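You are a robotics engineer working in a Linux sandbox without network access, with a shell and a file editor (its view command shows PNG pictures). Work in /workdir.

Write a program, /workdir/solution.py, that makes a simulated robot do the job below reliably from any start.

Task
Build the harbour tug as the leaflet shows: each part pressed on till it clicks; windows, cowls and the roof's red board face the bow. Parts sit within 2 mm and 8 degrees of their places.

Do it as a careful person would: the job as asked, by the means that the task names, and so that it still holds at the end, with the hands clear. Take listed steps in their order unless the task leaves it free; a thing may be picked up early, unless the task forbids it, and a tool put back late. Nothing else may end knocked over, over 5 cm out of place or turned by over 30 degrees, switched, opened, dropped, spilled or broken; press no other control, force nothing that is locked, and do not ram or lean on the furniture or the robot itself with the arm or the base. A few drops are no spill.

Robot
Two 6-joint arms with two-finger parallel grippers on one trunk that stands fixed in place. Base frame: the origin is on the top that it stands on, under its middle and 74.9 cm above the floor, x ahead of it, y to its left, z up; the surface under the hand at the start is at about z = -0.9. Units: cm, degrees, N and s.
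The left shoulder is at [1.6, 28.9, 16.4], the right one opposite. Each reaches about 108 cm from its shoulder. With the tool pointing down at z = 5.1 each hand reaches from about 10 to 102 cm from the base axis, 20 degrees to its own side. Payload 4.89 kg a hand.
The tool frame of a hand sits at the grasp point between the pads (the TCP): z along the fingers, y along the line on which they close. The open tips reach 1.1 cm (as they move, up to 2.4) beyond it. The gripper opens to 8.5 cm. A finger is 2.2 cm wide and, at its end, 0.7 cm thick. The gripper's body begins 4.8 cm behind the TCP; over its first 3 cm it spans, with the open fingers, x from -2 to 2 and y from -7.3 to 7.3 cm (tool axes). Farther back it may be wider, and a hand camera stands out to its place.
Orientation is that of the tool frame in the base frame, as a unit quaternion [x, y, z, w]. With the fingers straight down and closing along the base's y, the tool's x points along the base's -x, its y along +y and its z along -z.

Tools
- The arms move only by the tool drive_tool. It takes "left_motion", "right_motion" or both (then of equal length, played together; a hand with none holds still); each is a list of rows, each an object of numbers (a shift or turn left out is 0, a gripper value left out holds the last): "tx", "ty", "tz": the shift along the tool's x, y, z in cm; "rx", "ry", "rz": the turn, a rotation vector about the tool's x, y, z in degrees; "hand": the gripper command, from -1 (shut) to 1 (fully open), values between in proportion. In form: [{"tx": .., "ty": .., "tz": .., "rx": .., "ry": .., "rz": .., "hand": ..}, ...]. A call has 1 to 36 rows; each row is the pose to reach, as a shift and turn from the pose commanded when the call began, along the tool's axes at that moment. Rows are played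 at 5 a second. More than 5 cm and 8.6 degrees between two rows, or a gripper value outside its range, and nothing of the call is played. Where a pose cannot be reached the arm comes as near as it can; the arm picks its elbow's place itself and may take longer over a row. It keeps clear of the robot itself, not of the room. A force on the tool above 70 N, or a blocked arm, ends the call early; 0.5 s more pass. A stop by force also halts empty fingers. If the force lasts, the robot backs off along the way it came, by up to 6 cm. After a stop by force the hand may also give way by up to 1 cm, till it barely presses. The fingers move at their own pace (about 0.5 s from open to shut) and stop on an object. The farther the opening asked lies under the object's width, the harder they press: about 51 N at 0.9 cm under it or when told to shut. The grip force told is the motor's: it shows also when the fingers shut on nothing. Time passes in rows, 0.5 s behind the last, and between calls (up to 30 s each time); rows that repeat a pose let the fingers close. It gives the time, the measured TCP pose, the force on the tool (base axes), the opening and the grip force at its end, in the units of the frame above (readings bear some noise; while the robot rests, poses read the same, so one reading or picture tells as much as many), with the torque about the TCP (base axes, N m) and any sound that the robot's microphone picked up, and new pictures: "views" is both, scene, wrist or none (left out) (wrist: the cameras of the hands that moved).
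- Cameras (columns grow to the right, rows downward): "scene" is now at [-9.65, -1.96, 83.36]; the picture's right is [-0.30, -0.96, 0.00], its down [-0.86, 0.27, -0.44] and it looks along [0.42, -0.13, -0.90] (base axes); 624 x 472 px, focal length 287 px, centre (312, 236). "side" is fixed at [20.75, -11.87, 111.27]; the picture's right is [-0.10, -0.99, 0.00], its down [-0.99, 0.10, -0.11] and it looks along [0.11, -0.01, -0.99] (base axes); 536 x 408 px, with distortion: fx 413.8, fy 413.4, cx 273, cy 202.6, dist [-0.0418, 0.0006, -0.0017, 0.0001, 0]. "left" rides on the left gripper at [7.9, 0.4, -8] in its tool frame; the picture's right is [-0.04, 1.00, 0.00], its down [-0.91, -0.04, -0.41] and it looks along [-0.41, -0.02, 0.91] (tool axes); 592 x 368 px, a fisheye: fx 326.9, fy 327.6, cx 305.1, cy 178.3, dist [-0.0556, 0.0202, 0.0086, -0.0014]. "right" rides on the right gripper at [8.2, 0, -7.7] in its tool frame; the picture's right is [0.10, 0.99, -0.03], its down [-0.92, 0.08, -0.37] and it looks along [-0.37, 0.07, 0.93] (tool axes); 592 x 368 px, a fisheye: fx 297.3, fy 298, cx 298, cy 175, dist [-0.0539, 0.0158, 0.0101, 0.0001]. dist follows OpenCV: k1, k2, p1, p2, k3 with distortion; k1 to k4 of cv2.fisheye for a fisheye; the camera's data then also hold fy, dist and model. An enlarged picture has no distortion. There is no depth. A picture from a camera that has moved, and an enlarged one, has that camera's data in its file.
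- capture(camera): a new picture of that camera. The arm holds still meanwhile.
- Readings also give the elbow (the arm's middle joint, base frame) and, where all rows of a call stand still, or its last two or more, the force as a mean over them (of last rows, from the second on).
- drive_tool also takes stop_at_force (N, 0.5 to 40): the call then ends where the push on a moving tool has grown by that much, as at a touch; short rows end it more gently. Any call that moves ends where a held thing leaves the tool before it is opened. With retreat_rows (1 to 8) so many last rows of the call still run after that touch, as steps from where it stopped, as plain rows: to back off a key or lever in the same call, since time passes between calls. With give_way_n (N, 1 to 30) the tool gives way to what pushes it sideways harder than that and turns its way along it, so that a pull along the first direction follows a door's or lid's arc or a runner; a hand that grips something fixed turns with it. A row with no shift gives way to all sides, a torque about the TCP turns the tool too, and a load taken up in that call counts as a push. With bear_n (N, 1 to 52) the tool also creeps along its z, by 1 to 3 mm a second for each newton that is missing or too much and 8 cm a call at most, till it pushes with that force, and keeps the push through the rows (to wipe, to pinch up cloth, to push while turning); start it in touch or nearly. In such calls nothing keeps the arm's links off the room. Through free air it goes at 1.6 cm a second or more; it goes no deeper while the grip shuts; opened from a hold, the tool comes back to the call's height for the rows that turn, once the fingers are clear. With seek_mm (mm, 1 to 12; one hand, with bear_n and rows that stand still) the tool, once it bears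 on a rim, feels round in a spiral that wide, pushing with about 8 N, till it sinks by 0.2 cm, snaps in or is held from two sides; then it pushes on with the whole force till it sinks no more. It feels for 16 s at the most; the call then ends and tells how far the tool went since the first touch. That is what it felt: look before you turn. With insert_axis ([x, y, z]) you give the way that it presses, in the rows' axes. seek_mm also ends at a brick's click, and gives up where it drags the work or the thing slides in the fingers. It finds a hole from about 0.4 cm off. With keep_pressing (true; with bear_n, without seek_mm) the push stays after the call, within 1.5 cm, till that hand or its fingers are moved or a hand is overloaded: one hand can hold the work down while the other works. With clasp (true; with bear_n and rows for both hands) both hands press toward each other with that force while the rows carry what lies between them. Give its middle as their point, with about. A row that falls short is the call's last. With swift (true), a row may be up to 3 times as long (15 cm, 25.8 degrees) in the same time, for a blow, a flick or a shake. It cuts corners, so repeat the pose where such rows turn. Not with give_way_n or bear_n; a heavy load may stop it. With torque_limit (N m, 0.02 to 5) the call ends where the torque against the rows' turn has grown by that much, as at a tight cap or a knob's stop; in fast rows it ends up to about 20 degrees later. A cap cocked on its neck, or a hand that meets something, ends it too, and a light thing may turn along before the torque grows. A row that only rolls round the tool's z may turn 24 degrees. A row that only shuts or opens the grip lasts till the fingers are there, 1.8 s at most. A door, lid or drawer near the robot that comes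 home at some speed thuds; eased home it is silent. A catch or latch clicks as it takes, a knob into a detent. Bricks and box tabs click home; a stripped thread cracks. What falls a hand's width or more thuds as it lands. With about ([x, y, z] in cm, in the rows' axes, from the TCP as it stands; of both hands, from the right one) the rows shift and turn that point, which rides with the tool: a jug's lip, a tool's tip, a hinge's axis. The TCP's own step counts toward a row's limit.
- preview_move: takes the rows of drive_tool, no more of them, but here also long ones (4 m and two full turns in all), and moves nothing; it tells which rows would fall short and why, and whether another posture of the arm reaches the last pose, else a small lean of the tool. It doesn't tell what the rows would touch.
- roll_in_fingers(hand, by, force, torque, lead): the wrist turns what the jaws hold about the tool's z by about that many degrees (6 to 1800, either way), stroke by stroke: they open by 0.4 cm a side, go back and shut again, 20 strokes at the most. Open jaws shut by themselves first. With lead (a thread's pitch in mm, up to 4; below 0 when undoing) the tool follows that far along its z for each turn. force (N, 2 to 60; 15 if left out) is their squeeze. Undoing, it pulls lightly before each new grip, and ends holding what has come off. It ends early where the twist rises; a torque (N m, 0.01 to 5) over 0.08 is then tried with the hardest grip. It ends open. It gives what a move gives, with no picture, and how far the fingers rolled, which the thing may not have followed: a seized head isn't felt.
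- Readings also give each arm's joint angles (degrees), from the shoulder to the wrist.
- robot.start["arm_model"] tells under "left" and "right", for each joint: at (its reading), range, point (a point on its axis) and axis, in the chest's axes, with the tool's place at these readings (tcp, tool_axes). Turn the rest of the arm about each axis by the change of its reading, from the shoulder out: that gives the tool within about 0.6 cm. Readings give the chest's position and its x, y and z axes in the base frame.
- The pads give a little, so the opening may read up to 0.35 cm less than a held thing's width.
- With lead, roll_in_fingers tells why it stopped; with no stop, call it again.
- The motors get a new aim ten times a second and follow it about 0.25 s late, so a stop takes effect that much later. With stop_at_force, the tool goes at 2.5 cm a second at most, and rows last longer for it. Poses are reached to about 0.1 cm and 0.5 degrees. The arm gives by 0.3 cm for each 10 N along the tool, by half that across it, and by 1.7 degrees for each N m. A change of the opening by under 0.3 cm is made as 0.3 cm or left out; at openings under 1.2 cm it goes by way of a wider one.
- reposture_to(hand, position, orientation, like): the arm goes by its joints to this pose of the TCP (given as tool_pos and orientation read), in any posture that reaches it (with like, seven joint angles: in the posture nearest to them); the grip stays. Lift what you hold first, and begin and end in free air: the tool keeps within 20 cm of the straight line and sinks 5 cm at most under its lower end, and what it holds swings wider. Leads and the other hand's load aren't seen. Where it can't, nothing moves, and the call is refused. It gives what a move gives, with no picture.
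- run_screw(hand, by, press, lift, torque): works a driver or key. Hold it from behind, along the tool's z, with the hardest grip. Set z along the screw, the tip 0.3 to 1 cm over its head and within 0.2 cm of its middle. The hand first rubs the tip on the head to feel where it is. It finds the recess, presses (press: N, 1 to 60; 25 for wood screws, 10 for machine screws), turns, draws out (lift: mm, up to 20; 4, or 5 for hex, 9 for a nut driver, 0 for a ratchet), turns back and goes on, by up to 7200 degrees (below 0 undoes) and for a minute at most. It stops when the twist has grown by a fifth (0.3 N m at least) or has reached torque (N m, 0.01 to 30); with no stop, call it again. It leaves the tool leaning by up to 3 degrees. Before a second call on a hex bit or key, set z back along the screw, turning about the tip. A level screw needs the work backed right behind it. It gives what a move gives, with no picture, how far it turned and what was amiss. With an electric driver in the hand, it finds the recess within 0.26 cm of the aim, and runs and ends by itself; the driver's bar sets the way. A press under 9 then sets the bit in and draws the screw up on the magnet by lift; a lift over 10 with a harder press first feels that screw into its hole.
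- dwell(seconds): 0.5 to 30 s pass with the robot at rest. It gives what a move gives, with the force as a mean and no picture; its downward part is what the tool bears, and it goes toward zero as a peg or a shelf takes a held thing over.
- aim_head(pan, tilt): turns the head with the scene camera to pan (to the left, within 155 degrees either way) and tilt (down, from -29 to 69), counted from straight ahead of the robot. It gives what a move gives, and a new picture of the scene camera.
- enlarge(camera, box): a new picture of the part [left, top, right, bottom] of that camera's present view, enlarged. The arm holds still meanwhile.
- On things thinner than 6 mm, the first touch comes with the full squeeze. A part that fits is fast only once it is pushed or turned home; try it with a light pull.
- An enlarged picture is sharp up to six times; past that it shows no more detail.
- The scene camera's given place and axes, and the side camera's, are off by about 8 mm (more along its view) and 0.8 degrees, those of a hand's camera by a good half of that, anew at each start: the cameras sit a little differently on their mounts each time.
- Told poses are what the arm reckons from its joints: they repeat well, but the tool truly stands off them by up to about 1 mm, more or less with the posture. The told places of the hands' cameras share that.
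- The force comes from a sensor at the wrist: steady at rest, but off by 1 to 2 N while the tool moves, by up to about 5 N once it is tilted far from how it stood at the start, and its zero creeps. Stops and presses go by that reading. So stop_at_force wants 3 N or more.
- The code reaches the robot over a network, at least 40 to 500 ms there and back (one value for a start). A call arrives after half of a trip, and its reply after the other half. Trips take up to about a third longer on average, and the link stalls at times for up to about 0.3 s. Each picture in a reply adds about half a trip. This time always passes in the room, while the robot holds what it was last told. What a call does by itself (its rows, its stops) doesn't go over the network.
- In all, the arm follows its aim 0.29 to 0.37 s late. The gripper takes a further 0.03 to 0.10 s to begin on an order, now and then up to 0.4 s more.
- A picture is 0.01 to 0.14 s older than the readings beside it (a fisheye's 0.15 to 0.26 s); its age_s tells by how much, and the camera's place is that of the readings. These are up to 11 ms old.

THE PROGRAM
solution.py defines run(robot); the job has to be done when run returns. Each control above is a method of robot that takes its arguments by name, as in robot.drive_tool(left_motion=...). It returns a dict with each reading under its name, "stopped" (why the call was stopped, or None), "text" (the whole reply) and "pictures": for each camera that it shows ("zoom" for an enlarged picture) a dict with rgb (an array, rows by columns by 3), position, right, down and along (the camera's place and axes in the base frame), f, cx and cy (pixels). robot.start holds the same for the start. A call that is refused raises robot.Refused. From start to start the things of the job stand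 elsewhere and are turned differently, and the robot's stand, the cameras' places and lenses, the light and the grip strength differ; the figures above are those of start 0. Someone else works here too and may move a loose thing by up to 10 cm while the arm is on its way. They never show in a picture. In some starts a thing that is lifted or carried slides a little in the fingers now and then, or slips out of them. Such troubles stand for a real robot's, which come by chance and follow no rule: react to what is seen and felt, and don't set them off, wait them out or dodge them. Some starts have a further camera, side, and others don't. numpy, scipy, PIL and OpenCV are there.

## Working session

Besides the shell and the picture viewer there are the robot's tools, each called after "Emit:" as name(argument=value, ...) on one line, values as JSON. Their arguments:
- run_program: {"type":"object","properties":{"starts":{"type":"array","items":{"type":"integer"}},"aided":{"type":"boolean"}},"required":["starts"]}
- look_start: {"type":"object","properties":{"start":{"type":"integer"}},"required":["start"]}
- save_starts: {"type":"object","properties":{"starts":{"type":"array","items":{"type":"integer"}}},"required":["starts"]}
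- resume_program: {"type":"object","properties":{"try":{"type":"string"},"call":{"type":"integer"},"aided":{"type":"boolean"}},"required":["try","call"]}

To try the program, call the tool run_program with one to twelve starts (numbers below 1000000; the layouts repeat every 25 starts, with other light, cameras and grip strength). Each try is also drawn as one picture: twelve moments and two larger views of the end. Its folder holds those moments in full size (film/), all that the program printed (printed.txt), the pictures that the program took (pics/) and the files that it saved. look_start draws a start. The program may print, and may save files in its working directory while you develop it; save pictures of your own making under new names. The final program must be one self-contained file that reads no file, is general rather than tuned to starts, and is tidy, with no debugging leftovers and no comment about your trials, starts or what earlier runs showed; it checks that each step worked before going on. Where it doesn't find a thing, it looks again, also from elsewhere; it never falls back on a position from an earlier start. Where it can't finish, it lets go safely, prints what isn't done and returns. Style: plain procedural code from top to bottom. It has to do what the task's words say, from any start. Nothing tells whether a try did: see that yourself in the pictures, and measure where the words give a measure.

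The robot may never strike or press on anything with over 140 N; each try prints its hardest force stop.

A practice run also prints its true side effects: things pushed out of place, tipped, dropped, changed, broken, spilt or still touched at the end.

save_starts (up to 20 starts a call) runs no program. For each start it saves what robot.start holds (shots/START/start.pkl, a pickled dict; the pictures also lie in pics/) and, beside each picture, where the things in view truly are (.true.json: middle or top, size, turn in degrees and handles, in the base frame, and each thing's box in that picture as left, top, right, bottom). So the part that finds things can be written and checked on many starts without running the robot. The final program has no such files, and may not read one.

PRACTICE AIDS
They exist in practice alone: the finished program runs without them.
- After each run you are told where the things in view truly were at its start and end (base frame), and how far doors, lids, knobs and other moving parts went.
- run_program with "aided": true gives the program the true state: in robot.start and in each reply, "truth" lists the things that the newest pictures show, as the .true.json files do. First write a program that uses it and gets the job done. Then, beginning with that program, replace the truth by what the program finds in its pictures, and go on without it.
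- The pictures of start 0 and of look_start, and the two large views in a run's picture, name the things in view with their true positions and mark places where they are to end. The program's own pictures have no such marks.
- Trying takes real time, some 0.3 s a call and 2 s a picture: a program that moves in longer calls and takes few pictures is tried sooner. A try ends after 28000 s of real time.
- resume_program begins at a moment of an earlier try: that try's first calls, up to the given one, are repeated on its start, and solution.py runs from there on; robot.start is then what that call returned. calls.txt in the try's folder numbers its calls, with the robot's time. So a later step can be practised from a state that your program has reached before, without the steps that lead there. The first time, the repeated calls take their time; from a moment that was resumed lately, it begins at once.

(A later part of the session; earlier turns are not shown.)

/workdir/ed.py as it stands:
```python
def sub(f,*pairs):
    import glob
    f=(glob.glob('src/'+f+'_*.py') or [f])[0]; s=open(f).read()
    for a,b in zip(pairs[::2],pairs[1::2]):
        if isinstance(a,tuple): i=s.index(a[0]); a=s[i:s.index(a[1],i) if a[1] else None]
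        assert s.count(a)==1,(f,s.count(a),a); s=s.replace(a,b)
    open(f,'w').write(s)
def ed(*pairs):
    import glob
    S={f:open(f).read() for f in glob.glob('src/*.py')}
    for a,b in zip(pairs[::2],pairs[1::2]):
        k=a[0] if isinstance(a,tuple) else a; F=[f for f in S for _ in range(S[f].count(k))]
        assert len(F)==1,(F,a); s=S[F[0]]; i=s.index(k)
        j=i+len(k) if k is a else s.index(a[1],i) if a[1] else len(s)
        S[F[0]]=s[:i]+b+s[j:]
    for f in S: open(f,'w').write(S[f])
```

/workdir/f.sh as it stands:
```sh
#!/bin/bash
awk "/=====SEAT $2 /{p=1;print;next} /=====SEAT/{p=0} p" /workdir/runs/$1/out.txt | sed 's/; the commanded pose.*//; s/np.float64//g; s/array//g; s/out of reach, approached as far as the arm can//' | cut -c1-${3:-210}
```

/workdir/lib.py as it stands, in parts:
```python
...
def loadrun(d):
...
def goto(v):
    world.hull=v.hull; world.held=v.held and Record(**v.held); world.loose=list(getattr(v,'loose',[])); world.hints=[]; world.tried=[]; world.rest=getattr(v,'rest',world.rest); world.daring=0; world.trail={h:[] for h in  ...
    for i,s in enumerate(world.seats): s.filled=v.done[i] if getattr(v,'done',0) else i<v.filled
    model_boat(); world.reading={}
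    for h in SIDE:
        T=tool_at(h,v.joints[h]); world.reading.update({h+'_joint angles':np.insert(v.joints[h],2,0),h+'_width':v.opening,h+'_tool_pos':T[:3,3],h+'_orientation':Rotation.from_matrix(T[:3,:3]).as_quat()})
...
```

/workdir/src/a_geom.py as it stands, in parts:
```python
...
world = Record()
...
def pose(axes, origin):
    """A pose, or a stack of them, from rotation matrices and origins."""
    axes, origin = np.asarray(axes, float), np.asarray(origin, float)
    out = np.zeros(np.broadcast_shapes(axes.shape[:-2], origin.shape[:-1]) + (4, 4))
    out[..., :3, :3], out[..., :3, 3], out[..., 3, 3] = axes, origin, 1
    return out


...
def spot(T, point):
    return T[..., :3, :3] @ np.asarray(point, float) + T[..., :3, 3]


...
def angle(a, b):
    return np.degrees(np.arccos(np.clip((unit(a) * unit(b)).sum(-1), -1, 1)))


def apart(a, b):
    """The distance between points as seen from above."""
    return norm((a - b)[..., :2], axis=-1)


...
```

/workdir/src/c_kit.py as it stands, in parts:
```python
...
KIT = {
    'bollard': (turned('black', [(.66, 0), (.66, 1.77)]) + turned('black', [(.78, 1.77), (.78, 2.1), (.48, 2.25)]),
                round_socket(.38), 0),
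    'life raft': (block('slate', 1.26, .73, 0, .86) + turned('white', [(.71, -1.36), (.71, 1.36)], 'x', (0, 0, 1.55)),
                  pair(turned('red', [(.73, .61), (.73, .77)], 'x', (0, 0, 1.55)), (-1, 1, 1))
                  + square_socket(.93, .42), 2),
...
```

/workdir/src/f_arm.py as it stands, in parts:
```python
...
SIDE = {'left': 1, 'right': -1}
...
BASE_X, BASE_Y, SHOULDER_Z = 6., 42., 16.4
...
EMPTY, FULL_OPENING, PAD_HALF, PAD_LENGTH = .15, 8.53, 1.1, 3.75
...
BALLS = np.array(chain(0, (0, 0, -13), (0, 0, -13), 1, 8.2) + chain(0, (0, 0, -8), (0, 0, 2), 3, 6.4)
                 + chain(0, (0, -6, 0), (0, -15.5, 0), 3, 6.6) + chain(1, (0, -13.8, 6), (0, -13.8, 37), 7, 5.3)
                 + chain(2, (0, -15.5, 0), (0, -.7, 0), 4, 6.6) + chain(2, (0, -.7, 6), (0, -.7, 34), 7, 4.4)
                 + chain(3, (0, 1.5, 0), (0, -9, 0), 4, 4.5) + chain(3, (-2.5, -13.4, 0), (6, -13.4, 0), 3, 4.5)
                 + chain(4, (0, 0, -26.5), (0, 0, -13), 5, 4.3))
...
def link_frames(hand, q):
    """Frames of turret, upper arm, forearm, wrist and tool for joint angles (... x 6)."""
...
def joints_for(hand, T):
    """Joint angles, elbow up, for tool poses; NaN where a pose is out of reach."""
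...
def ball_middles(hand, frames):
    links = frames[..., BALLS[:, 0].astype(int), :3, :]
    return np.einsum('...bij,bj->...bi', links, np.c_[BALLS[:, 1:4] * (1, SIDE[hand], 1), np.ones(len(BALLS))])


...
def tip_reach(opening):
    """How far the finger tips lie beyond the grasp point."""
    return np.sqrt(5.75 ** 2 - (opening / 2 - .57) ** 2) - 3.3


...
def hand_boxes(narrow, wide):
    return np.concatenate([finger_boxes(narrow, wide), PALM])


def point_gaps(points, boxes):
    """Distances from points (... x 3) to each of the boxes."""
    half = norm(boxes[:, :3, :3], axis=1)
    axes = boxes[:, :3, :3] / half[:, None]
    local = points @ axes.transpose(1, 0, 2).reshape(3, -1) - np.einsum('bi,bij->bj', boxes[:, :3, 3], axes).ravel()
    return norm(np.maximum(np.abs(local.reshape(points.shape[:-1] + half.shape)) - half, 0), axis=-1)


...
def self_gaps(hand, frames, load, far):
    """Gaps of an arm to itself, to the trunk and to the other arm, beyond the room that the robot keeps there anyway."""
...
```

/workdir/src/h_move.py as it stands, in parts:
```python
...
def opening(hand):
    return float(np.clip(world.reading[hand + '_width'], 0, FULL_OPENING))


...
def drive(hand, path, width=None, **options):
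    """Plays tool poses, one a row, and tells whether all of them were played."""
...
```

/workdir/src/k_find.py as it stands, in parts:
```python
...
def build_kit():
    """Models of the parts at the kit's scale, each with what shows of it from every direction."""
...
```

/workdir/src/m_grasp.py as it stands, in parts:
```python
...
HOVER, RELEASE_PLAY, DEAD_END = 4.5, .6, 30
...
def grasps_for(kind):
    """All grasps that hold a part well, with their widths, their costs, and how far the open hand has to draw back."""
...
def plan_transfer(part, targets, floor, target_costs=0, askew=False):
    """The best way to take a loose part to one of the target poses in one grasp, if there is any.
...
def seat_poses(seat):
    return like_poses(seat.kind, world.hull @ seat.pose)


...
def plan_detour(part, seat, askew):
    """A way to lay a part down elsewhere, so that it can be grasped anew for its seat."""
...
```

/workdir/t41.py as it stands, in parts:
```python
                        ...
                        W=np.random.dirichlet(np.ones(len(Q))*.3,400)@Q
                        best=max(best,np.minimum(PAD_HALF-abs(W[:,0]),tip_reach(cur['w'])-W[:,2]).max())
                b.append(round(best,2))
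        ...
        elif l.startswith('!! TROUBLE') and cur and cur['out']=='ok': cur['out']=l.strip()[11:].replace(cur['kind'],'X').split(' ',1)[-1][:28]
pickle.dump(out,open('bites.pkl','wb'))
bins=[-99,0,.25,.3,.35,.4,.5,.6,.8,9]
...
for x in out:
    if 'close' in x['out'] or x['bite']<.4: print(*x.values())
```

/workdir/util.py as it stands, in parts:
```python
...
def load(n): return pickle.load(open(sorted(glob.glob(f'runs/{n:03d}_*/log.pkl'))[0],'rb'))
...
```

```bash
cd /workdir && cat > t45.py <<'E'
from lib import *
V=loadrun('runs/036_start125'); world.rest=V[56].rest
res=pickle.load(open('runs/037_start125/res.pkl','rb')); load=hand_boxes(3,3)
res+=[(np.array(q,float),'run') for q in ([5,43,156,239,135,-139],[48,41,157,231,140,-130],[7,44,157,239,136,-137],[-12,-8,152,107,125,-38],[-15,-10,149,100,123,-47],[42,-6,145,96,121,-26],[34,-21,151,102,117,-41])]
Q=np.array([r[0] for r in res]); B=np.array([bool(r[1]) for r in res]); F=link_frames('right',Q)
for z,r in((-13,8.2),(-12,8.6),(-11.5,8.9),(-11,9.1),(-11,9.4)):
    BALLS[0,3:]=z,r
    G=self_gaps('right',F,load,6); m=ball_middles('right',F); d=(norm(m[:,25:29]-m[:,:1],axis=2)-4.5-r).min(1)
    print(z,r,G[B].round(1),'free lost',(G[~B]<0).sum(),'wrist1 blocked',np.sort(d[B])[:9].round(1),'free',np.sort(d[~B])[:5].round(1))
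E
export OMP_NUM_THREADS=1; python t45.py
```

```text
-13 8.2 [ 1.8  4.1  2.2  1.3  1.1  0.2  0.3  2.3  2.5  1.9  2.2 -0.1  0.5  1.6  0.9] free lost 0 wrist1 blocked [ 3.4  3.8  4.3  4.5  4.6  5.   5.  16.3 18.5] free [4.4 4.5 5.1 5.2 5.5]
-12 8.6 [ 1.8  3.6  2.2  1.3  0.4 -0.5 -0.4  2.3  2.5  1.9  2.2 -0.5 -0.2  1.   0.3] free lost 8 wrist1 blocked [ 2.8  3.2  3.6  3.6  3.8  4.1  4.3 15.1 17.3] free [3.9 4.  4.3 4.4 4.7]
-11.5 8.9 [ 1.8  3.3  2.2  1.3 -0.1 -0.8 -0.8  2.3  2.5  1.9  2.2 -0.8 -0.6  0.6 -0.1] free lost 11 wrist1 blocked [ 2.5  2.7  3.1  3.1  3.4  3.6  3.8 14.4 16.5] free [3.5 3.7 3.8 3.9 4.1]
-11 9.1 [ 1.8  3.1  2.2  1.3 -0.4 -1.1 -1.1  2.3  2.5  1.9  2.2 -1.  -0.8  0.3 -0.3] free lost 15 wrist1 blocked [ 2.2  2.4  2.7  2.8  3.   3.3  3.4 13.8 15.9] free [3.2 3.4 3.5 3.5 3.7]
-11 9.4 [ 1.8  2.8  2.2  1.3 -0.7 -1.4 -1.4  2.3  2.5  1.9  2.2 -1.3 -1.1  0.  -0.6] free lost 25 wrist1 blocked [ 1.9  2.1  2.4  2.5  2.7  3.   3.1 13.5 15.6] free [2.9 3.1 3.2 3.2 3.4]
```

```bash
cd /workdir && sed -e "s/best=max(best,np.minimum(PAD_HALF-abs(W\[:,0\]),tip_reach(cur\['w'\])-W\[:,2\]).max())/best=max(best,np.where(PAD_HALF-abs(W[:,0])>.18,tip_reach(cur['w'])-W[:,2],-9).max())/; s/bites.pkl/bites2.pkl/; s/x\['bite'\]<.4:/x['bite']<.5:/" t41.py > t46.py; export OMP_NUM_THREADS=1; python t46.py
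```

```text
-99 0 11 {'the fingers did not close on': 4, 'ok': 4, 'something is in the way of g': 3} {'cowl': 4, 'life raft': 2, 'smokestack': 4, 'mast': 1}
0 0.25 7 {'ok': 6, 'the fingers did not close on': 1} {'life raft': 4, 'cowl': 3}
0.25 0.3 26 {'ok': 23, 'the X slipped out of the fin': 3} {'cowl': 23, 'mast': 3}
0.3 0.35 16 {'ok': 10, 'the X does not sit well betw': 1, 'the peg for the X is not whe': 1, 'something is in the way of g': 2, 'the fingers did not close on': 2} {'windlass': 6, 'cowl': 5, 'life raft': 4, 'roof': 1}
0.35 0.4 15 {'ok': 14, 'the X slipped out of the fin': 1} {'windlass': 1, 'life raft': 4, 'hatch': 1, 'mast': 8, 'bollard': 1}
0.4 0.5 57 {'ok': 53, 'the X slipped out of the fin': 1, 'the X is no longer where it ': 1, 'something is in the way of g': 2} {'life raft': 18, 'green light': 1, 'roof': 9, 'lifeboat': 9, 'windlass': 3, 'bollard': 11, 'beacon': 2, 'hatch': 1, 'cowl': 3}
0.5 0.6 98 {'ok': 93, 'the fingers did not close on': 1, 'something is in the way of g': 1, 'the X slipped out of the fin': 3} {'bollard': 34, 'hatch': 12, 'mast': 7, 'beacon': 18, 'windlass': 3, 'cowl': 7, 'life raft': 6, 'roof': 4, 'red light': 2, 'green light': 4, 'crown': 1}
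0.6 0.8 124 {'ok': 119, 'the X is no longer where it ': 2, 'the peg for the X is not whe': 1, 'the X slipped out of the fin': 2} 
0.8 9 130 {'ok': 126, 'the X slipped out of the fin': 2, 'something is in the way of g': 2} 
034_start113 fit life raft -0.01  1.   -0.01 38 52 1.4 1.2 0.0 2.65 ok 0.41 51
034_start113 fit life raft 0. 1. 0. 37 52 0.1 1.2 0.0 2.65 ok 0.47 56
034_start113 detour windlass  0.98  0.   -0.21 25 26 7.7 1.2 0.0 2.35 ok 0.31 64
034_start113 fit windlass  0.97  0.   -0.23 65 37 1.8 1.2 0.0 3.31 ok 0.35 67
034_start113 fit cowl  1.    0.01 -0.01 60 30 1.6 1.2 0.0 1.21 ok 0.29 92
034_start113 fit cowl  1.   -0.02  0.01 37 52 1.9 1.2 0.0 1.21 ok 0.3 97
034_start113 detour green light -0.45  0.89  0.02 2 7 3.0 1.2 0.0 2.27 ok 0.48 107
034_start113 fit roof  0.02 -0.    1.   0 0 -1.9 1.2 0.0 4.94 ok 0.46 133
034_start116 fit life raft -0.   -1.   -0.01 37 52 0.8 1.2 0.0 2.59 ok 0.41 45
034_start116 fit life raft  0.01  1.   -0.02 53 37 0.3 1.2 0.0 2.59 ok 0.3 50
034_start116 fit lifeboat 0. 0. 1. 0 0 -1.8 1.2 0.0 2.02 ok 0.47 73
034_start116 fit cowl  1.   -0.02 -0.01 30 59 1.9 0.6 0.0 1.18 ok 0.3 83
034_start116 fit cowl  1.    0.01 -0.03 31 59 1.9 1.2 0.0 1.18 ok 0.29 88
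034_start116 fit roof  0.01 -0.02  1.   1 0 -1.0 1.2 0.0 4.84 the X does not sit well betw 0.3 114
034_start116 fit roof  0.01 -0.01  1.   1 0 -2.2 1.2 0.0 4.84 ok 0.45 119
034_start117 fit bollard -0.98  0.18  0.07 56 29 1.6 1.2 0.0 1.52 the fingers did not close on 0.52 35
034_start117 fit life raft  0. -1.  0. 44 44 0.2 1.2 0.0 2.65 ok 0.4 54
034_start117 fit life raft -0.01  1.   -0.01 45 45 0.2 1.2 0.0 2.65 ok 0.4 59
034_start117 fit cowl  1.    0.01 -0.01 53 37 1.7 1.2 0.0 1.21 ok 0.29 89
034_start117 fit cowl  1.   -0.01 -0.01 45 44 2.0 1.2 0.0 1.21 ok 0.29 94
034_start117 fit roof  0.01 -0.01  1.   0 0 -2.2 1.2 0.0 4.95 ok 0.44 120
034_start118 fit life raft -0.    1.    0.01 52 37 0.1 1.2 0.0 2.76 ok 0.39 57
034_start118 fit life raft  0.   -1.    0.01 21 67 3.5 0.6 0.8 2.76 ok 0.18 62
034_start118 detour windlass -0.98  0.01 -0.2  31 32 6.0 1.2 0.0 2.46 ok 0.49 67
034_start118 fit lifeboat -0.01  0.01  1.   0 0 -2.0 1.2 0.0 2.15 ok 0.46 85
034_start118 fit cowl  1.   -0.01 -0.01 52 37 1.9 1.2 0.0 1.26 ok 0.29 103
034_start118 fit roof 0.01 0.01 1.   0 0 -2.3 1.2 0.0 5.16 ok 0.46 132
034_start118 fit mast -1.    0.01  0.07 48 37 1.0 1.2 0.0 1.26 ok 0.29 142
034_start119 detour life raft -0.    1.    0.01 38 37 1.0 1.2 0.0 2.77 ok 0.4 53
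034_start119 fit hatch -0.  0.  1. 0 0 -1.3 1.2 0.0 5.15 ok 0.36 69
034_start119 fit cowl  1.   -0.   -0.01 38 52 1.7 1.2 0.0 1.26 ok 0.29 100
034_start119 fit roof  0. -0.  1. 0 0 -1.9 1.2 0.0 5.17 ok 0.45 129
034_start119 fit mast  1.    0.01 -0.06 55 37 1.2 1.2 0.0 1.26 ok 0.36 142
034_start120 fit bollard 0.12 0.99 0.06 49 37 1.0 1.2 0.0 1.5 ok 0.44 33
034_start120 fit life raft  0.   -1.   -0.02 38 52 0.9 1.2 0.0 2.61 ok 0.4 51
034_start120 fit life raft -0.01  1.   -0.01 38 52 0.2 1.2 0.0 2.61 ok 0.45 56
034_start120 fit lifeboat  0.01 -0.01  1.   0 0 -2.1 1.2 0.0 2.03 ok 0.46 76
034_start120 fit cowl  1.    0.01 -0.01 60 30 1.6 1.2 0.0 1.19 ok 0.29 89
034_start120 fit cowl  1.   -0.   -0.01 30 60 1.9 1.2 0.0 1.19 ok 0.3 97
034_start121 detour bollard -0.88 -0.47  0.05 47 37 4.7 1.2 0.0 2.12 ok 0.39 30
034_start121 fit bollard -0.89 -0.45  0.05 56 30 1.6 1.2 0.0 1.47 the X slipped out of the fin 0.48 38
034_start121 fit bollard -0.86 -0.52  0.04 27 60 3.0 1.2 0.0 1.47 ok 0.44 48
034_start121 detour bollard -0.89 -0.45  0.09 8 8 3.3 1.2 0.0 2.12 ok 0.46 72
034_start121 fit bollard -0.89 -0.44  0.08 55 29 1.0 1.2 0.0 1.47 ok 0.48 75
034_start121 fit life raft  0.    1.   -0.01 37 52 0.4 1.2 0.0 2.57 ok 0.44 83
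034_start121 fit life raft -0.    1.   -0.01 45 44 0.4 1.2 0.0 2.57 ok 0.43 88
034_start121 fit cowl  1.   -0.02 -0.01 60 30 1.7 1.2 0.0 1.17 ok 0.28 124
034_start121 fit cowl  1.    0.   -0.02 31 60 2.0 1.2 0.0 1.17 ok 0.3 129
034_start139 fit life raft  0.  1. -0. 37 52 0.8 1.2 0.0 2.7 ok 0.44 51
034_start139 fit life raft -0.  1.  0. 37 52 0.1 1.2 0.0 2.7 ok 0.48 56
034_start139 fit lifeboat  0.04 -0.41  0.91 24 0 -1.3 1.2 0.0 2.1 ok 0.45 80
034_start139 detour cowl 0.03 1.   0.04 5 5 3.6 1.2 0.0 1.23 ok 0.22 90
034_start139 fit cowl  1.   -0.08  0.   37 52 2.0 1.2 0.0 1.23 ok 0.28 98
034_start139 fit mast -1.   0.   0.1 39 45 1.6 1.2 0.0 1.23 ok 0.37 137
036_start122 fit life raft -0.   -1.   -0.01 53 37 0.3 1.2 0.0 2.59 ok 0.32 58
036_start122 fit life raft  0. -1. -0. 52 37 0.3 1.2 0.0 2.59 ok 0.36 66
036_start122 fit lifeboat  0.01 -0.01  1.   1 0 -2.0 1.2 0.0 2.02 ok 0.46 93
036_start122 fit cowl  1.    0.   -0.03 61 29 1.7 1.2 0.0 1.18 ok 0.28 103
036_start122 detour cowl  1.   -0.01 -0.01 38 36 4.5 1.8 0.0 1.18 the fingers did not close on -1.17 108
036_start122 detour cowl  1.   -0.02 -0.02 57 37 2.0 1.8 0.0 1.18 ok 0.14 111
036_start123 detour bollard -0.71  0.7   0.04 16 11 1.7 0.6 0.0 1.33 ok 0.43 35
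036_start123 fit life raft -0.   -1.   -0.02 46 44 0.5 1.2 0.0 2.75 the X is no longer where it  0.47 53
036_start123 fit lifeboat  0. -0.  1. 0 0 -2.2 1.2 0.0 2.14 ok 0.46 82
036_start123 fit cowl  1.   -0.01 -0.02 38 52 1.8 1.2 0.0 1.25 ok 0.29 103
036_start123 fit roof  0.02 -0.01  1.   1 0 -2.0 1.2 0.0 5.14 ok 0.45 132
036_start123 fit mast  1.    0.02 -0.05 47 45 1.2 1.2 0.0 1.25 ok 0.37 142
036_start124 fit life raft  0.01 -1.    0.   44 45 0.1 1.2 0.0 2.74 ok 0.39 85
036_start124 fit life raft -0.    1.   -0.01 52 37 1.2 1.2 0.0 2.74 ok 0.33 90
036_start124 fit cowl  1.    0.01 -0.01 45 44 2.5 1.2 0.0 1.25 the peg for the X is not whe 0.3 137
036_start124 fit cowl  1.    0.01 -0.01 38 52 1.7 1.2 0.0 1.25 ok 0.28 150
036_start124 fit mast 0.99 0.01 0.12 53 29 1.1 1.2 0.0 1.25 ok 0.37 189
036_start124 detour beacon  0.18 -0.98  0.01 37 37 4.4 1.2 0.0 2.27 ok 0.44 194
036_start125 fit bollard  0.49 -0.87  0.06 49 37 0.9 1.2 0.0 1.56 ok 0.46 33
036_start125 fit windlass  0.98  0.   -0.21 57 45 3.8 1.2 0.0 3.4 something is in the way of g 0.32 61
036_start125 fit windlass  0.98 -0.   -0.21 56 45 8.2 1.2 0.0 3.4 something is in the way of g 0.32 67
036_start125 fit cowl  1.    0.01 -0.02 46 44 1.9 1.2 0.0 1.24 ok 0.29 106
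036_start125 fit roof 0.03 0.02 1.   1 0 -2.2 1.2 0.0 5.08 ok 0.45 138
036_start125 fit mast -1.   -0.01 -0.05 55 37 1.4 1.2 0.0 1.24 ok 0.38 148
036_start126 fit bollard -0.45  0.89  0.06 48 37 1.9 0.6 0.0 1.53 something is in the way of g 0.43 38
036_start126 fit bollard -0.42  0.9   0.07 49 37 4.8 0.6 0.0 1.53 something is in the way of g 0.47 45
036_start126 detour life raft -0.  1.  0. 15 15 1.0 1.2 0.0 2.67 ok -9 63
036_start126 fit life raft -0.01  1.    0.   37 52 0.1 1.2 0.0 2.67 ok 0.45 66
036_start126 fit windlass  0.98  0.   -0.19 56 44 1.9 1.2 0.0 3.33 the fingers did not close on 0.31 71
036_start126 detour windlass -0.97  0.01 -0.23 39 52 7.6 1.2 0.0 2.37 ok 0.47 77
036_start126 fit windlass  0.   -1.    0.01 52 37 1.7 1.2 0.0 1.92 ok 0.46 80
036_start126 fit lifeboat -0. -0.  1. 0 0 -2.1 1.2 0.0 2.08 ok 0.46 95
036_start126 fit cowl  1.   -0.01 -0.   45 45 1.7 1.2 0.0 1.22 ok 0.29 108
036_start126 fit cowl  1.    0.01 -0.01 30 60 1.9 1.2 0.0 1.22 ok 0.28 113
036_start126 fit mast  1.    0.   -0.05 55 37 1.2 1.2 0.0 1.22 ok 0.29 152
036_start127 detour bollard -0.98 -0.19  0.08 52 30 3.6 1.2 0.0 2.3 ok 0.41 30
036_start127 fit life raft  0.   -1.   -0.01 45 44 0.2 1.2 0.0 2.78 ok 0.46 51
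036_start127 fit windlass  0.98  0.   -0.22 42 59 2.9 0.6 0.0 3.47 the fingers did not close on 0.3 64
036_start127 fit windlass  0.98 -0.   -0.21 42 59 5.9 0.6 0.0 3.47 ok 0.3 67
036_start127 fit hatch 0. 0. 1. 0 0 -2.1 1.2 0.0 5.17 ok 0.45 72
036_start127 fit cowl  1.   -0.02 -0.01 45 45 1.7 1.2 0.0 1.27 ok 0.29 92
036_start127 fit cowl  1.   -0.02 -0.01 45 45 1.8 1.2 0.0 1.27 ok 0.29 97
036_start127 fit roof 0.01 0.02 1.   1 0 -2.2 1.2 0.0 5.19 ok 0.46 126
036_start127 fit mast -1.   -0.01 -0.05 55 37 1.2 1.2 0.0 1.27 ok 0.37 139
036_start132 fit life raft -0.    1.    0.03 21 67 1.7 1.2 0.0 2.6 the X slipped out of the fin 0.35 49
036_start132 detour life raft -0.8  -0.6   0.07 6 30 4.1 1.8 0.0 2.16 ok -0.69 53
036_start132 fit life raft  0.    1.   -0.01 38 52 0.3 1.2 0.0 2.6 ok 0.41 67
036_start132 fit cowl  1.   -0.01 -0.02 45 45 2.8 1.2 0.0 1.18 the X slipped out of the fin 0.28 100
036_start132 fit cowl  0.05 -1.    0.02 21 67 1.1 1.2 0.0 1.18 ok 0.28 104
036_start132 fit cowl  1. -0. -0. 60 30 2.2 1.2 0.0 1.18 ok 0.29 109
036_start132 detour smokestack -0.9  -0.44 -0.   52 30 3.8 0.6 0.0 3.73 something is in the way of g -0.09 137
036_start132 detour smokestack -0.88 -0.47  0.   52 52 6.4 0.6 0.0 3.73 something is in the way of g -0.13 140
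036_start132 detour smokestack -0.91 -0.42  0.   38 60 11.8 0.6 0.0 3.73 something is in the way of g -0.01 149
036_start132 detour smokestack -0.9  -0.43  0.   52 52 11.8 0.6 0.8 3.73 ok -0.31 152
036_start132 detour mast  1.   -0.   -0.05 52 40 4.8 1.8 0.0 0.57 ok -9 187
036_start133 fit life raft  0.01 -1.   -0.01 45 44 2.4 1.2 0.0 2.76 ok 0.15 52
036_start133 fit life raft -0.    1.   -0.01 53 37 2.2 1.2 0.0 2.76 ok 0.12 57
036_start133 detour cowl  0.05 -1.    0.03 20 67 0.6 0.6 0.0 1.26 the fingers did not close on -0.22 90
036_start133 detour cowl  0.05 -1.    0.03 6 6 3.6 1.2 0.0 1.26 the fingers did not close on -0.09 93
036_start133 detour cowl  0.05 -1.    0.03 35 52 0.7 1.2 0.0 1.26 the fingers did not close on -0.25 96
036_start133 detour cowl  0.04 -1.    0.01 21 21 2.0 1.2 0.0 1.26 ok 0.46 99
036_start133 fit mast -0.99 -0.04 -0.12 59 37 1.3 1.2 0.0 1.26 ok 0.36 143
036_start133 fit beacon 0.89 0.46 0.   59 30 1.9 1.2 0.0 1.42 ok 0.47 151
036_start134 fit life raft  0.01 -1.   -0.01 45 45 0.6 1.2 0.0 2.75 ok 0.46 62
036_start134 fit life raft  0.01 -1.   -0.   45 44 0.2 1.2 0.0 2.75 ok 0.45 70
036_start134 fit lifeboat  0. -0.  1. 0 0 -2.0 1.2 0.0 2.14 ok 0.46 90
036_start134 fit cowl  1.   -0.01 -0.01 60 30 1.9 1.2 0.0 1.25 the X slipped out of the fin 0.28 108
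036_start134 fit cowl  0.06 -1.    0.03 50 37 0.8 1.2 0.0 1.25 the fingers did not close on 0.23 112
036_start134 fit cowl  0.06 -1.    0.03 20 67 1.5 1.2 0.0 1.25 ok 0.42 115
036_start134 fit roof -0.12 -0.06  0.99 7 0 -1.8 1.2 0.0 5.13 ok 0.41 148
036_start134 fit mast  1.    0.01 -0.05 55 37 1.9 1.2 0.0 1.25 the X slipped out of the fin 0.29 158
036_start134 fit mast -0.97  0.24 -0.04 41 52 3.3 1.2 0.0 1.25 ok 0.37 162
036_start136 detour bollard 0.14 0.99 0.07 42 52 8.1 1.2 0.0 2.17 ok 0.44 35
036_start136 fit life raft  0.   -1.   -0.01 45 45 0.7 1.2 0.0 2.62 ok 0.33 51
036_start136 fit life raft -0. -1.  0. 37 52 2.7 0.6 0.0 2.62 ok 0.06 56
036_start136 fit lifeboat 0.01 0.   1.   0 0 -1.5 1.2 0.0 2.04 ok 0.46 76
036_start136 detour cowl  0.95 -0.01  0.31 27 45 3.3 0.6 0.8 1.2 ok 0.4 86
036_start136 fit cowl  1.    0.   -0.02 31 59 1.7 1.2 0.0 1.2 ok 0.29 89
036_start136 fit cowl  1.   -0.   -0.01 30 59 1.9 1.2 0.0 1.2 ok 0.27 94
```

```bash
cd /workdir && cp -r src keep/src_e && cat > /tmp/e.py <<'E'
import sys; sys.path.insert(0,'/workdir')
from ed import ed
ed('''    np.minimum.at(gaps, i, point_gaps(local[i, j], load).min(1) - reach[j])
    return gaps
''','''    np.minimum.at(gaps, i, point_gaps(local[i, j], load).min(1) - reach[j])
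    foot = np.array([BASE_X, SIDE[hand] * BASE_Y, 4.9])
    return np.min([gaps, norm(frames[:, 3, :3, 3] - foot, axis=1) - 17.1, point_gaps(spot(inv(frames[:, 4]), foot), load).min(1) - 10.6], 0)
''',
'''        points = points[(points @ planes[:, :3].T + planes[:, 3]).max(1) < .008]
''','''        points = points[(points @ planes[:, :3].T + planes[:, 3]).max(1) < .008]
        if axis < 2:
            opposite = (points * (1 - 2 * np.eye(3)[axis])) @ model.planes[:, :3].T + model.planes[:, 3]
            points = points[np.maximum.reduceat(opposite, model.first_plane, axis=1).min(1) < .05]
''',
'''        if (colour != 'peg' or axis == 2) and np.ptp(points, axis=0).max() > .3 and .54 < span < 6.6:''',
'''        if (colour != 'peg' or axis == 2) and .54 < span < 6.6 and np.ptp(points, axis=0).max() > .3:''',
'''            cost += .03 * width + 2 * (width < 1.12) + 2 * (axis == 2)
''','''            cost += .03 * width + 2 * (width < 1.12) + 2 * (axis == 2) + 3 * (width > 3) * (hold[i, j] < .5)
''',
'''    """Opens the fingers a little and draws back. The part is then loose where it was held."""''',
'''    """Opens the fingers a little, unless they are empty, and draws back. The part is then loose where it was held."""''',
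'''    drive(held.hand, [T], max(held.width, opening(held.hand)) + RELEASE_PLAY)
''','''    if opening(held.hand) > EMPTY:
        drive(held.hand, [T], min(max(held.width, opening(held.hand)), opening(held.hand) + .2) + RELEASE_PLAY)
''',
'''def plan_fitting(part, seat):
    return plan_transfer(part, seat_poses(seat), (world.hull @ seat.pose)[2, 3])
''','''def plan_fitting(part, seat):
    """The way to take a part straight to its seat, unless it is much better to lay it down elsewhere first."""
    plan = plan_transfer(part, seat_poses(seat), (world.hull @ seat.pose)[2, 3])
    detour = plan and plan.cost > 4 and plan_detour(part, seat, False)
    return None if detour and detour.cost < plan.cost - 3 else plan
''',
'for _ in range(16):','for _ in range(24):')
E
python /tmp/e.py && cat > t47.py <<'E'
from lib import *
def show(tag,pl):
    if not pl: print('  ',tag,'none'); return
    a,b=pl.source@pl.grasp,pl.target@pl.grasp
    print('  ',tag,'%s %d/%d c%.1f play %.1f slant %.1f w %.2f'%(pl.hand[0],angle(a[:3,2],-Z),angle(b[:3,2],-Z),pl.cost,pl.play,pl.slant,pl.width),'from',a[:3,3],'to',b[:3,3],'tip',spot(pl.grasp,tip_reach(pl.width)*Z),joints_for(pl.hand,a).round())
for d,n,si in (('036_start125',58,5),('036_start126',71,5),('036_start127',64,5),('036_start126',38,1),('036_start132',137,15),('036_start133',90,10),('036_start134',112,10),('036_start125',138,16),('034_start119',69,6)):
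    V=loadrun('runs/'+d); build_kit(); grasps_for.cache_clear(); v=V[n]; goto(v)
    part=min(world.loose,key=lambda p:apart(p.middle,v.target)); seat=next(s for s in world.seats if not s.filled)
    print(d,part.kind,seat.kind,part.middle); t=time.time()
    show('direct',plan_transfer(part, seat_poses(seat), (world.hull @ seat.pose)[2, 3])); pl=plan_fitting(part,seat); show('fit',pl)
    if not pl: show('detour',plan_detour(part,seat,False) or plan_detour(part,seat,True))
    print('   cpu',round(time.time()-t))
for k in KIT:
    g=grasps_for(k); print(k,len(g.cost),np.unique(g.width).round(2),np.array([g.cost[g.width==w].min() for w in np.unique(g.width)]).round(1))
E
export OMP_NUM_THREADS=1; python t47.py
```

```text
036_start125 windlass windlass [ 41.79  -44.507   0.86 ]
   direct r 49/52 c2.6 play 1.2 slant 0.0 w 3.40 from [ 40.581 -42.867   2.439] to [ 31.357 -24.284   6.948] tip [0.11  0.    1.451] [   1.   36.  158.  228.  128. -137.]
   fit r 49/52 c2.6 play 1.2 slant 0.0 w 3.40 from [ 40.581 -42.867   2.439] to [ 31.357 -24.284   6.948] tip [0.11  0.    1.451] [   1.   36.  158.  228.  128. -137.]
   cpu 1
036_start126 windlass windlass [ 22.127 -39.711   0.354]
   direct r 56/44 c4.9 play 1.2 slant 0.0 w 3.33 from [ 22.642 -36.906   1.784] to [27.591 -4.73   8.024] tip [0.292 0.    2.049] [ 26.  10. 149. 117. 132. -37.]
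   fit none
   detour r 56/44 c-0.9 play 1.2 slant 0.0 w 3.33 from [ 22.472 -37.826   1.883] to [ 34.173 -29.17    3.232] tip [0.21  0.    1.112] [ 25.   9. 150. 118. 133. -39.]
   cpu 6
036_start127 windlass windlass [ 20.9   -41.021   0.409]
   direct r 42/59 c5.9 play 0.6 slant 0.0 w 3.47 from [ 22.665 -40.159   2.792] to [25.505 -5.912  7.121] tip [0.732 0.    1.468] [ -8.  -1. 146. 108. 112. 153.]
   fit none
   detour r 42/59 c-0.0 play 1.2 slant 0.0 w 3.47 from [ 22.213 -40.379   2.709] to [ 27.994 -34.132   2.64 ] tip [0.543 0.    0.995] [ -9.  -1. 147. 109. 113. 153.]
   cpu 6
036_start126 bollard bollard [17.161 46.174  0.165]
   direct r 49/37 c3.3 play 0.6 slant 0.0 w 1.53 from [18.887 45.212  2.21 ] to [27.035 19.49   7.501] tip [0.458 0.    1.229] [ 60.  62.  57. 121.  40. 105.]
   fit r 49/37 c3.3 play 0.6 slant 0.0 w 1.53 from [18.887 45.212  2.21 ] to [27.035 19.49   7.501] tip [0.458 0.    1.229] [ 60.  62.  57. 121.  40. 105.]
   cpu 1
036_start132 smokestack smokestack [15.107 35.224  0.913]
   direct none
   fit none
   detour l 35/45 c10.1 play 0.6 slant 0.8 w 3.73 from [15.78  32.222  2.131] to [17.569 22.887  2.77 ] tip [-0.96  -1.602  1.866] [ 33. -13. 157. 119. 116. -44.]
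   cpu 3
036_start133 cowl cowl [16.16  22.357  0.483]
   direct none
   fit none
   detour l 30/52 c0.2 play 1.8 slant 0.0 w 1.26 from [15.219 21.058  3.149] to [35.997 30.641  4.597] tip [-0.    -0.511  2.324] [ 61.  -5. 151. 132. 118. 135.]
   cpu 10
036_start134 cowl cowl [28.49   8.91   0.876]
   direct r 50/37 c1.3 play 1.2 slant 0.0 w 1.25 from [30.835  9.337  2.833] to [ 23.983 -10.22   11.389] tip [-0.    -0.386  2.396] [41. 43. 81. 78. 67. 25.]
   fit r 50/37 c1.3 play 1.2 slant 0.0 w 1.25 from [30.835  9.337  2.833] to [ 23.983 -10.22   11.389] tip [-0.    -0.386  2.396] [41. 43. 81. 78. 67. 25.]
   cpu 1
036_start125 roof roof [ 48.217 -38.401   0.766]
   direct r 1/0 c-2.2 play 1.2 slant 0.0 w 5.08 from [ 48.156 -38.432   2.657] to [ 31.359 -16.681  12.28 ] tip [-0.     0.     0.621] [-14.   9. 135. 145.  89. -16.]
   fit r 1/0 c-2.2 play 1.2 slant 0.0 w 5.08 from [ 48.156 -38.432   2.657] to [ 31.359 -16.681  12.28 ] tip [-0.     0.     0.621] [-14.   9. 135. 145.  89. -16.]
   cpu 1
034_start119 hatch hatch [ 41.91  -12.915   1.83 ]
   direct l 0/0 c-0.8 play 1.2 slant 0.0 w 5.15 from [ 41.567 -12.93    3.97 ] to [28.54  11.46   8.078] tip [0.34  0.    0.992] [  45.   33.   95.  128.   90. -132.]
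   fit r 0/0 c-1.1 play 1.2 slant 0.0 w 5.15 from [ 41.228 -12.947   3.89 ] to [28.554 11.121  7.998] tip [0.679 0.    0.912] [ 22.  11. 129. 140.  90.  20.]
   cpu 1
bollard 74358 [1.34 1.59 2.29] [-2.1 -1.2  0.1]
life raft 159104 [1.49 2.3  2.56 2.77] [-2.9 -0.9 -2.1 -2.3]
windlass 174570 [0.94 1.1  1.99 2.29 2.46 3.46] [ 2.6 -0.3 -2.9 -0.4 -0.2 -2.8]
hatch 213380 [1.29 1.89 3.15 5.15] [-0.4 -0.9 -2.8 -2.8]
winch 192846 [0.97 1.63 2.77 2.83 3.07 4.56] [ 2.7 -2.3 -2.8 -0.5  0.6 -2.8]
lifeboat 125722 [1.53 2.16 2.29 3.34 5.92] [-2.7 -2.2 -0.8 -2.1  1.9]
deckhouse 109198 [2.79 3.39 5.56] [-0.4  0.1 -2.8]
cowl 94162 [1.26] [-2.9]
red light 68808 [1.34 2.37] [-2.5  0.7]
green light 68808 [1.34 2.37] [-2.5  0.7]
wheelhouse 240704 [2.79 3.39 4.36] [ 0.3 -0.8 -2.8]
smokestack 99998 [2.97 3.98 4.58] [-2.8  0.4 -0.1]
roof 221608 [1.1  1.7  5.17] [ 1.5 -0.2 -2.7]
crown 104988 [1.28 3.2 ] [-0.9 -2. ]
beacon 70284 [1.42 2.29] [-2.   0.4]
mast 113162 [0.61 1.26 1.56 5.88] [-0.3 -2.6  1.5  0.6]
```

```bash
cd /workdir && cat > /tmp/e.py <<'E'
import sys; sys.path.insert(0,'/workdir')
from ed import ed
ed(('''        if axis < 2:
            opposite''','''            width = next((w for'''),
'''        opposite = (points * (1 - 2 * np.eye(3)[axis])) @ model.planes[:, :3].T + model.planes[:, 3]
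        is_backed = colour != 'peg' and (np.maximum.reduceat(opposite, model.first_plane, axis=1).min(1) < .05).all()
        span = high[axis] * (1 if axis == 2 else 2)
        if (is_backed or axis == 2) and np.ptp(points, axis=0).max() > .3 and .54 < span < 6.6:
''')
E
python /tmp/e.py; sed -i "s/^for d,n,si in .*/for d,n,si in (('036_start133',90,10),('036_start133',96,10),('036_start133',102,10),('036_start134',112,10),('036_start122',108,10),('034_start139',90,0)):/" t47.py; export OMP_NUM_THREADS=1; python t47.py; rm -f pics/a.png; python vw.py runs/036_start133 420 '[88,89,90]' raw
```

```text
036_start133 cowl cowl [16.16  22.357  0.483]
   direct none
   fit none
   detour l 13/13 c5.0 play 0.6 slant 0.0 w 1.26 from [16.346 23.351  3.404] to [33.271 32.566  5.411] tip [-0.    -0.589  0.363] [ 35. -20. 155. 125.  99. -57.]
   cpu 2
036_start133 cowl cowl [15.866 23.358  0.519]
   direct none
   fit none
   detour l 13/13 c5.1 play 1.2 slant 0.0 w 1.26 from [16.104 24.338  3.441] to [33.285 32.618  5.411] tip [-0.    -0.589  0.363] [ 34. -22. 156. 125. 100. -61.]
   cpu 2
036_start133 cowl cowl [34.32  32.374  1.337]
   direct l 58/29 c1.0 play 1.2 slant 0.0 w 1.26 from [35.241 32.468  3.193] to [26.855  5.864 10.449] tip [-0.    -0.602  0.763] [ -5.  26. 115.  82.  93.  -5.]
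   fit l 58/29 c1.0 play 1.2 slant 0.0 w 1.26 from [35.241 32.468  3.193] to [26.855  5.864 10.449] tip [-0.    -0.602  0.763] [ -5.  26. 115.  82.  93.  -5.]
   cpu 0
036_start134 cowl cowl [28.49   8.91   0.876]
   direct r 58/30 c1.8 play 1.2 slant 0.0 w 1.25 from [29.261  9.135  2.933] to [ 23.829 -10.218   9.808] tip [-0.    -0.807  0.636] [40. 46. 79. 71. 64. 21.]
   fit r 58/30 c1.8 play 1.2 slant 0.0 w 1.25 from [29.261  9.135  2.933] to [ 23.829 -10.218   9.808] tip [-0.    -0.807  0.636] [40. 46. 79. 71. 64. 21.]
   cpu 1
036_start122 cowl cowl [ 6.488 29.887  0.156]
   direct none
   fit none
   detour none
   cpu 11
034_start139 cowl cowl [19.25  16.496  0.061]
   direct none
   fit none
   detour l 5/5 c5.1 play 0.6 slant 0.0 w 1.23 from [19.704 15.941  2.827] to [25.721 32.032  4.825] tip [0.    0.365 0.94 ] [ 31. -13. 157. 147.  86. -27.]
   cpu 4
bollard 74252 [1.31 1.55 2.23] [-2.  -1.2  0.1]
life raft 156778 [1.45 2.24 2.5  2.7 ] [-2.9 -0.9 -2.1 -2.3]
windlass 173530 [0.91 1.07 1.94 2.23 2.4  3.37] [ 2.6 -0.3 -2.9 -0.4 -0.2 -2.8]
hatch 211372 [1.26 1.85 3.08 5.02] [-0.4 -0.9 -2.8 -2.8]
winch 191324 [0.94 1.59 2.7  2.76 3.   4.44] [ 2.7 -2.3 -2.8 -0.4  0.6 -2.8]
lifeboat 124872 [1.49 2.1  2.23 3.25 5.77] [-2.7 -2.2 -0.8 -2.1  1.9]
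deckhouse 110204 [2.72 3.3  5.42] [-0.4  0.1 -2.8]
cowl 82836 [1.23] [-2.5]
red light 68260 [1.31 2.31] [-2.4  0.7]
green light 68260 [1.31 2.31] [-2.4  0.7]
wheelhouse 237726 [2.72 3.3  4.25] [ 0.8 -0.8 -2.8]
smokestack 99304 [2.9  3.88 4.46] [-2.8  0.5 -0.1]
roof 221126 [1.07 1.66 5.04] [ 1.5 -0.6 -2.7]
crown 103608 [1.25 3.12] [-0.9 -1.9]
beacon 69760 [1.39 2.23] [-2.   0.4]
mast 110894 [0.6  1.23 1.52 5.73] [-0.2 -2.6  1.5  0.7]
[(88, 'look<inspect<locate', [26.97, 2.2, 4.78]), (89, 'look<inspect<locate', [26.97, 2.2, 4.78]), (90, 'take_hold<pick_up<relay', [26.97, 2.2, 4.78])]
```

View /workdir/pics/a.png

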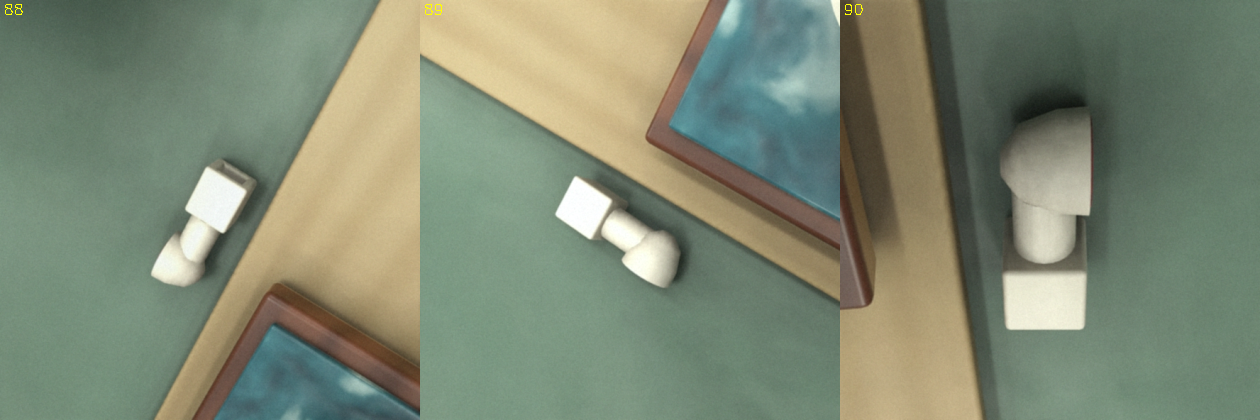

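```bash
cd /workdir && cat > t48.py <<'E'
exec(open('t47.py').read().split('for d,n,si')[0])
for d,n in (('036_start122',108),('036_start122',111),('036_start132',187)):
    V=loadrun('runs/'+d); build_kit(); grasps_for.cache_clear(); v=V[n]; goto(v)
    part=min(world.loose,key=lambda p:apart(p.middle,v.target)); seat=next(s for s in world.seats if not s.filled)
    print(d,part.kind,seat.kind,part.middle,part.pose[:3,2]); t=time.time()
    for world.daring in (0,.7,1.4): show('detour',plan_detour(part,seat,False)); show('askew',plan_detour(part,seat,True))
E
export OMP_NUM_THREADS=1; python t48.py; ./f.sh 036_start122 11 200 | grep "PLAN\|TROUBLE\|PARK"
```

```text
036_start122 cowl cowl [ 6.488 29.887  0.156] [ 1.    -0.025 -0.008]
   detour none
   askew l 60/59 c5.6 play 1.8 slant 0.8 w 1.18 from [ 3.593 28.329  2.439] to [42.285 19.423  3.523] tip [1.083 0.    0.631] [107.   9. 148. 107. 129. -43.]
   detour none
   askew l 38/36 c4.5 play 1.8 slant 0.0 w 1.18 from [ 4.309 28.495  2.726] to [24.205 15.308  3.822] tip [0.67  0.    0.729] [ 91. -12. 157. 119. 120. 112.]
   detour none
   askew l 52/51 c4.1 play 1.8 slant 0.0 w 1.18 from [ 3.814 28.959  2.382] to [27.985 19.089  3.418] tip [0.716 0.    0.878] [108.   0. 155. 118. 129. -40.]
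036_start122 cowl cowl [ 7.491 29.694  0.151] [ 0.97  -0.244 -0.018]
   detour none
   askew none
   detour none
   askew l 57/37 c2.9 play 1.8 slant 0.0 w 1.18 from [ 8.    28.673  2.413] to [12.276 21.365  2.313] tip [0.91  0.    0.661] [ 34.   8. 145.  95.  98.  11.]
   detour none
   askew l 61/29 c2.2 play 1.8 slant 0.0 w 1.18 from [ 8.245 29.137  2.115] to [15.953 23.06   2.392] tip [0.761 0.    0.562] [ 27.  10. 145.  95.  97.  -3.]
036_start132 mast mast [17.063 36.891  0.036] [ 0.992 -0.117 -0.051]
   detour none
   askew l 55/37 c3.9 play 1.8 slant 0.8 w 0.57 from [17.56  36.638  1.968] to [39.753 25.941  4.948] tip [0.47  0.    2.395] [  2.   8. 145. 100. 110. -15.]
   detour l 40/52 c4.4 play 0.6 slant 0.8 w 0.57 from [16.888 36.909  2.23 ] to [26.371 22.193  4.203] tip [0.244 0.    2.1  ] [-15. -10. 153. 105. 104. 164.]
   askew l 40/52 c4.4 play 1.8 slant 0.8 w 0.57 from [16.888 36.909  2.23 ] to [26.371 22.193  4.203] tip [0.244 0.    2.1  ] [-15. -10. 153. 105. 104. 164.]
   detour l 40/52 c4.4 play 0.6 slant 0.0 w 0.57 from [16.888 36.909  2.23 ] to [27.914 22.832  4.203] tip [0.244 0.    2.1  ] [-15. -10. 153. 105. 104. 164.]
   askew l 37/25 c1.8 play 1.8 slant 0.8 w 1.18 from [15.812 37.261  2.732] to [25.1   25.646  3.45 ] tip [0.024 0.    1.003] [ -1. -16. 156. 108. 111. 160.]
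PLAN fit none cowl [ 6.49 29.89  0.16] [ 1.   -0.01 -0.01]
PLAN detour none cowl [ 6.49 29.89  0.16] [ 1.   -0.01 -0.01]
PLAN detour cowl [ 6.49 29.89  0.16] up [ 1.   -0.01 -0.01] l 38/36 c4.5 play 1.8 slant 0.0 w 1.18 from [ 4.5  28.52  2.86] to [24.34 15.44  3.96]
!! TROUBLE pick_up the fingers did not close on the cowl
PLAN fit none cowl [ 7.49 29.69  0.15] [ 1.   -0.02 -0.02]
PLAN detour none cowl [ 7.49 29.69  0.15] [ 1.   -0.02 -0.02]
PLAN detour cowl [ 7.49 29.69  0.15] up [ 1.   -0.02 -0.02] l 57/37v c2.0 play 1.8 slant 0.0 w 1.18 from [ 7.95 28.72  2.37] to [13.97 20.71  2.25]
PLAN fit cowl [14.18 22.94  1.34] up [-0.01 -0.    1.  ] l 15/15v c-1.2 play 1.2 slant 0.0 w 1.18 from [14.3  22.92  2.61] to [28.5  -7.47 10.01]
```

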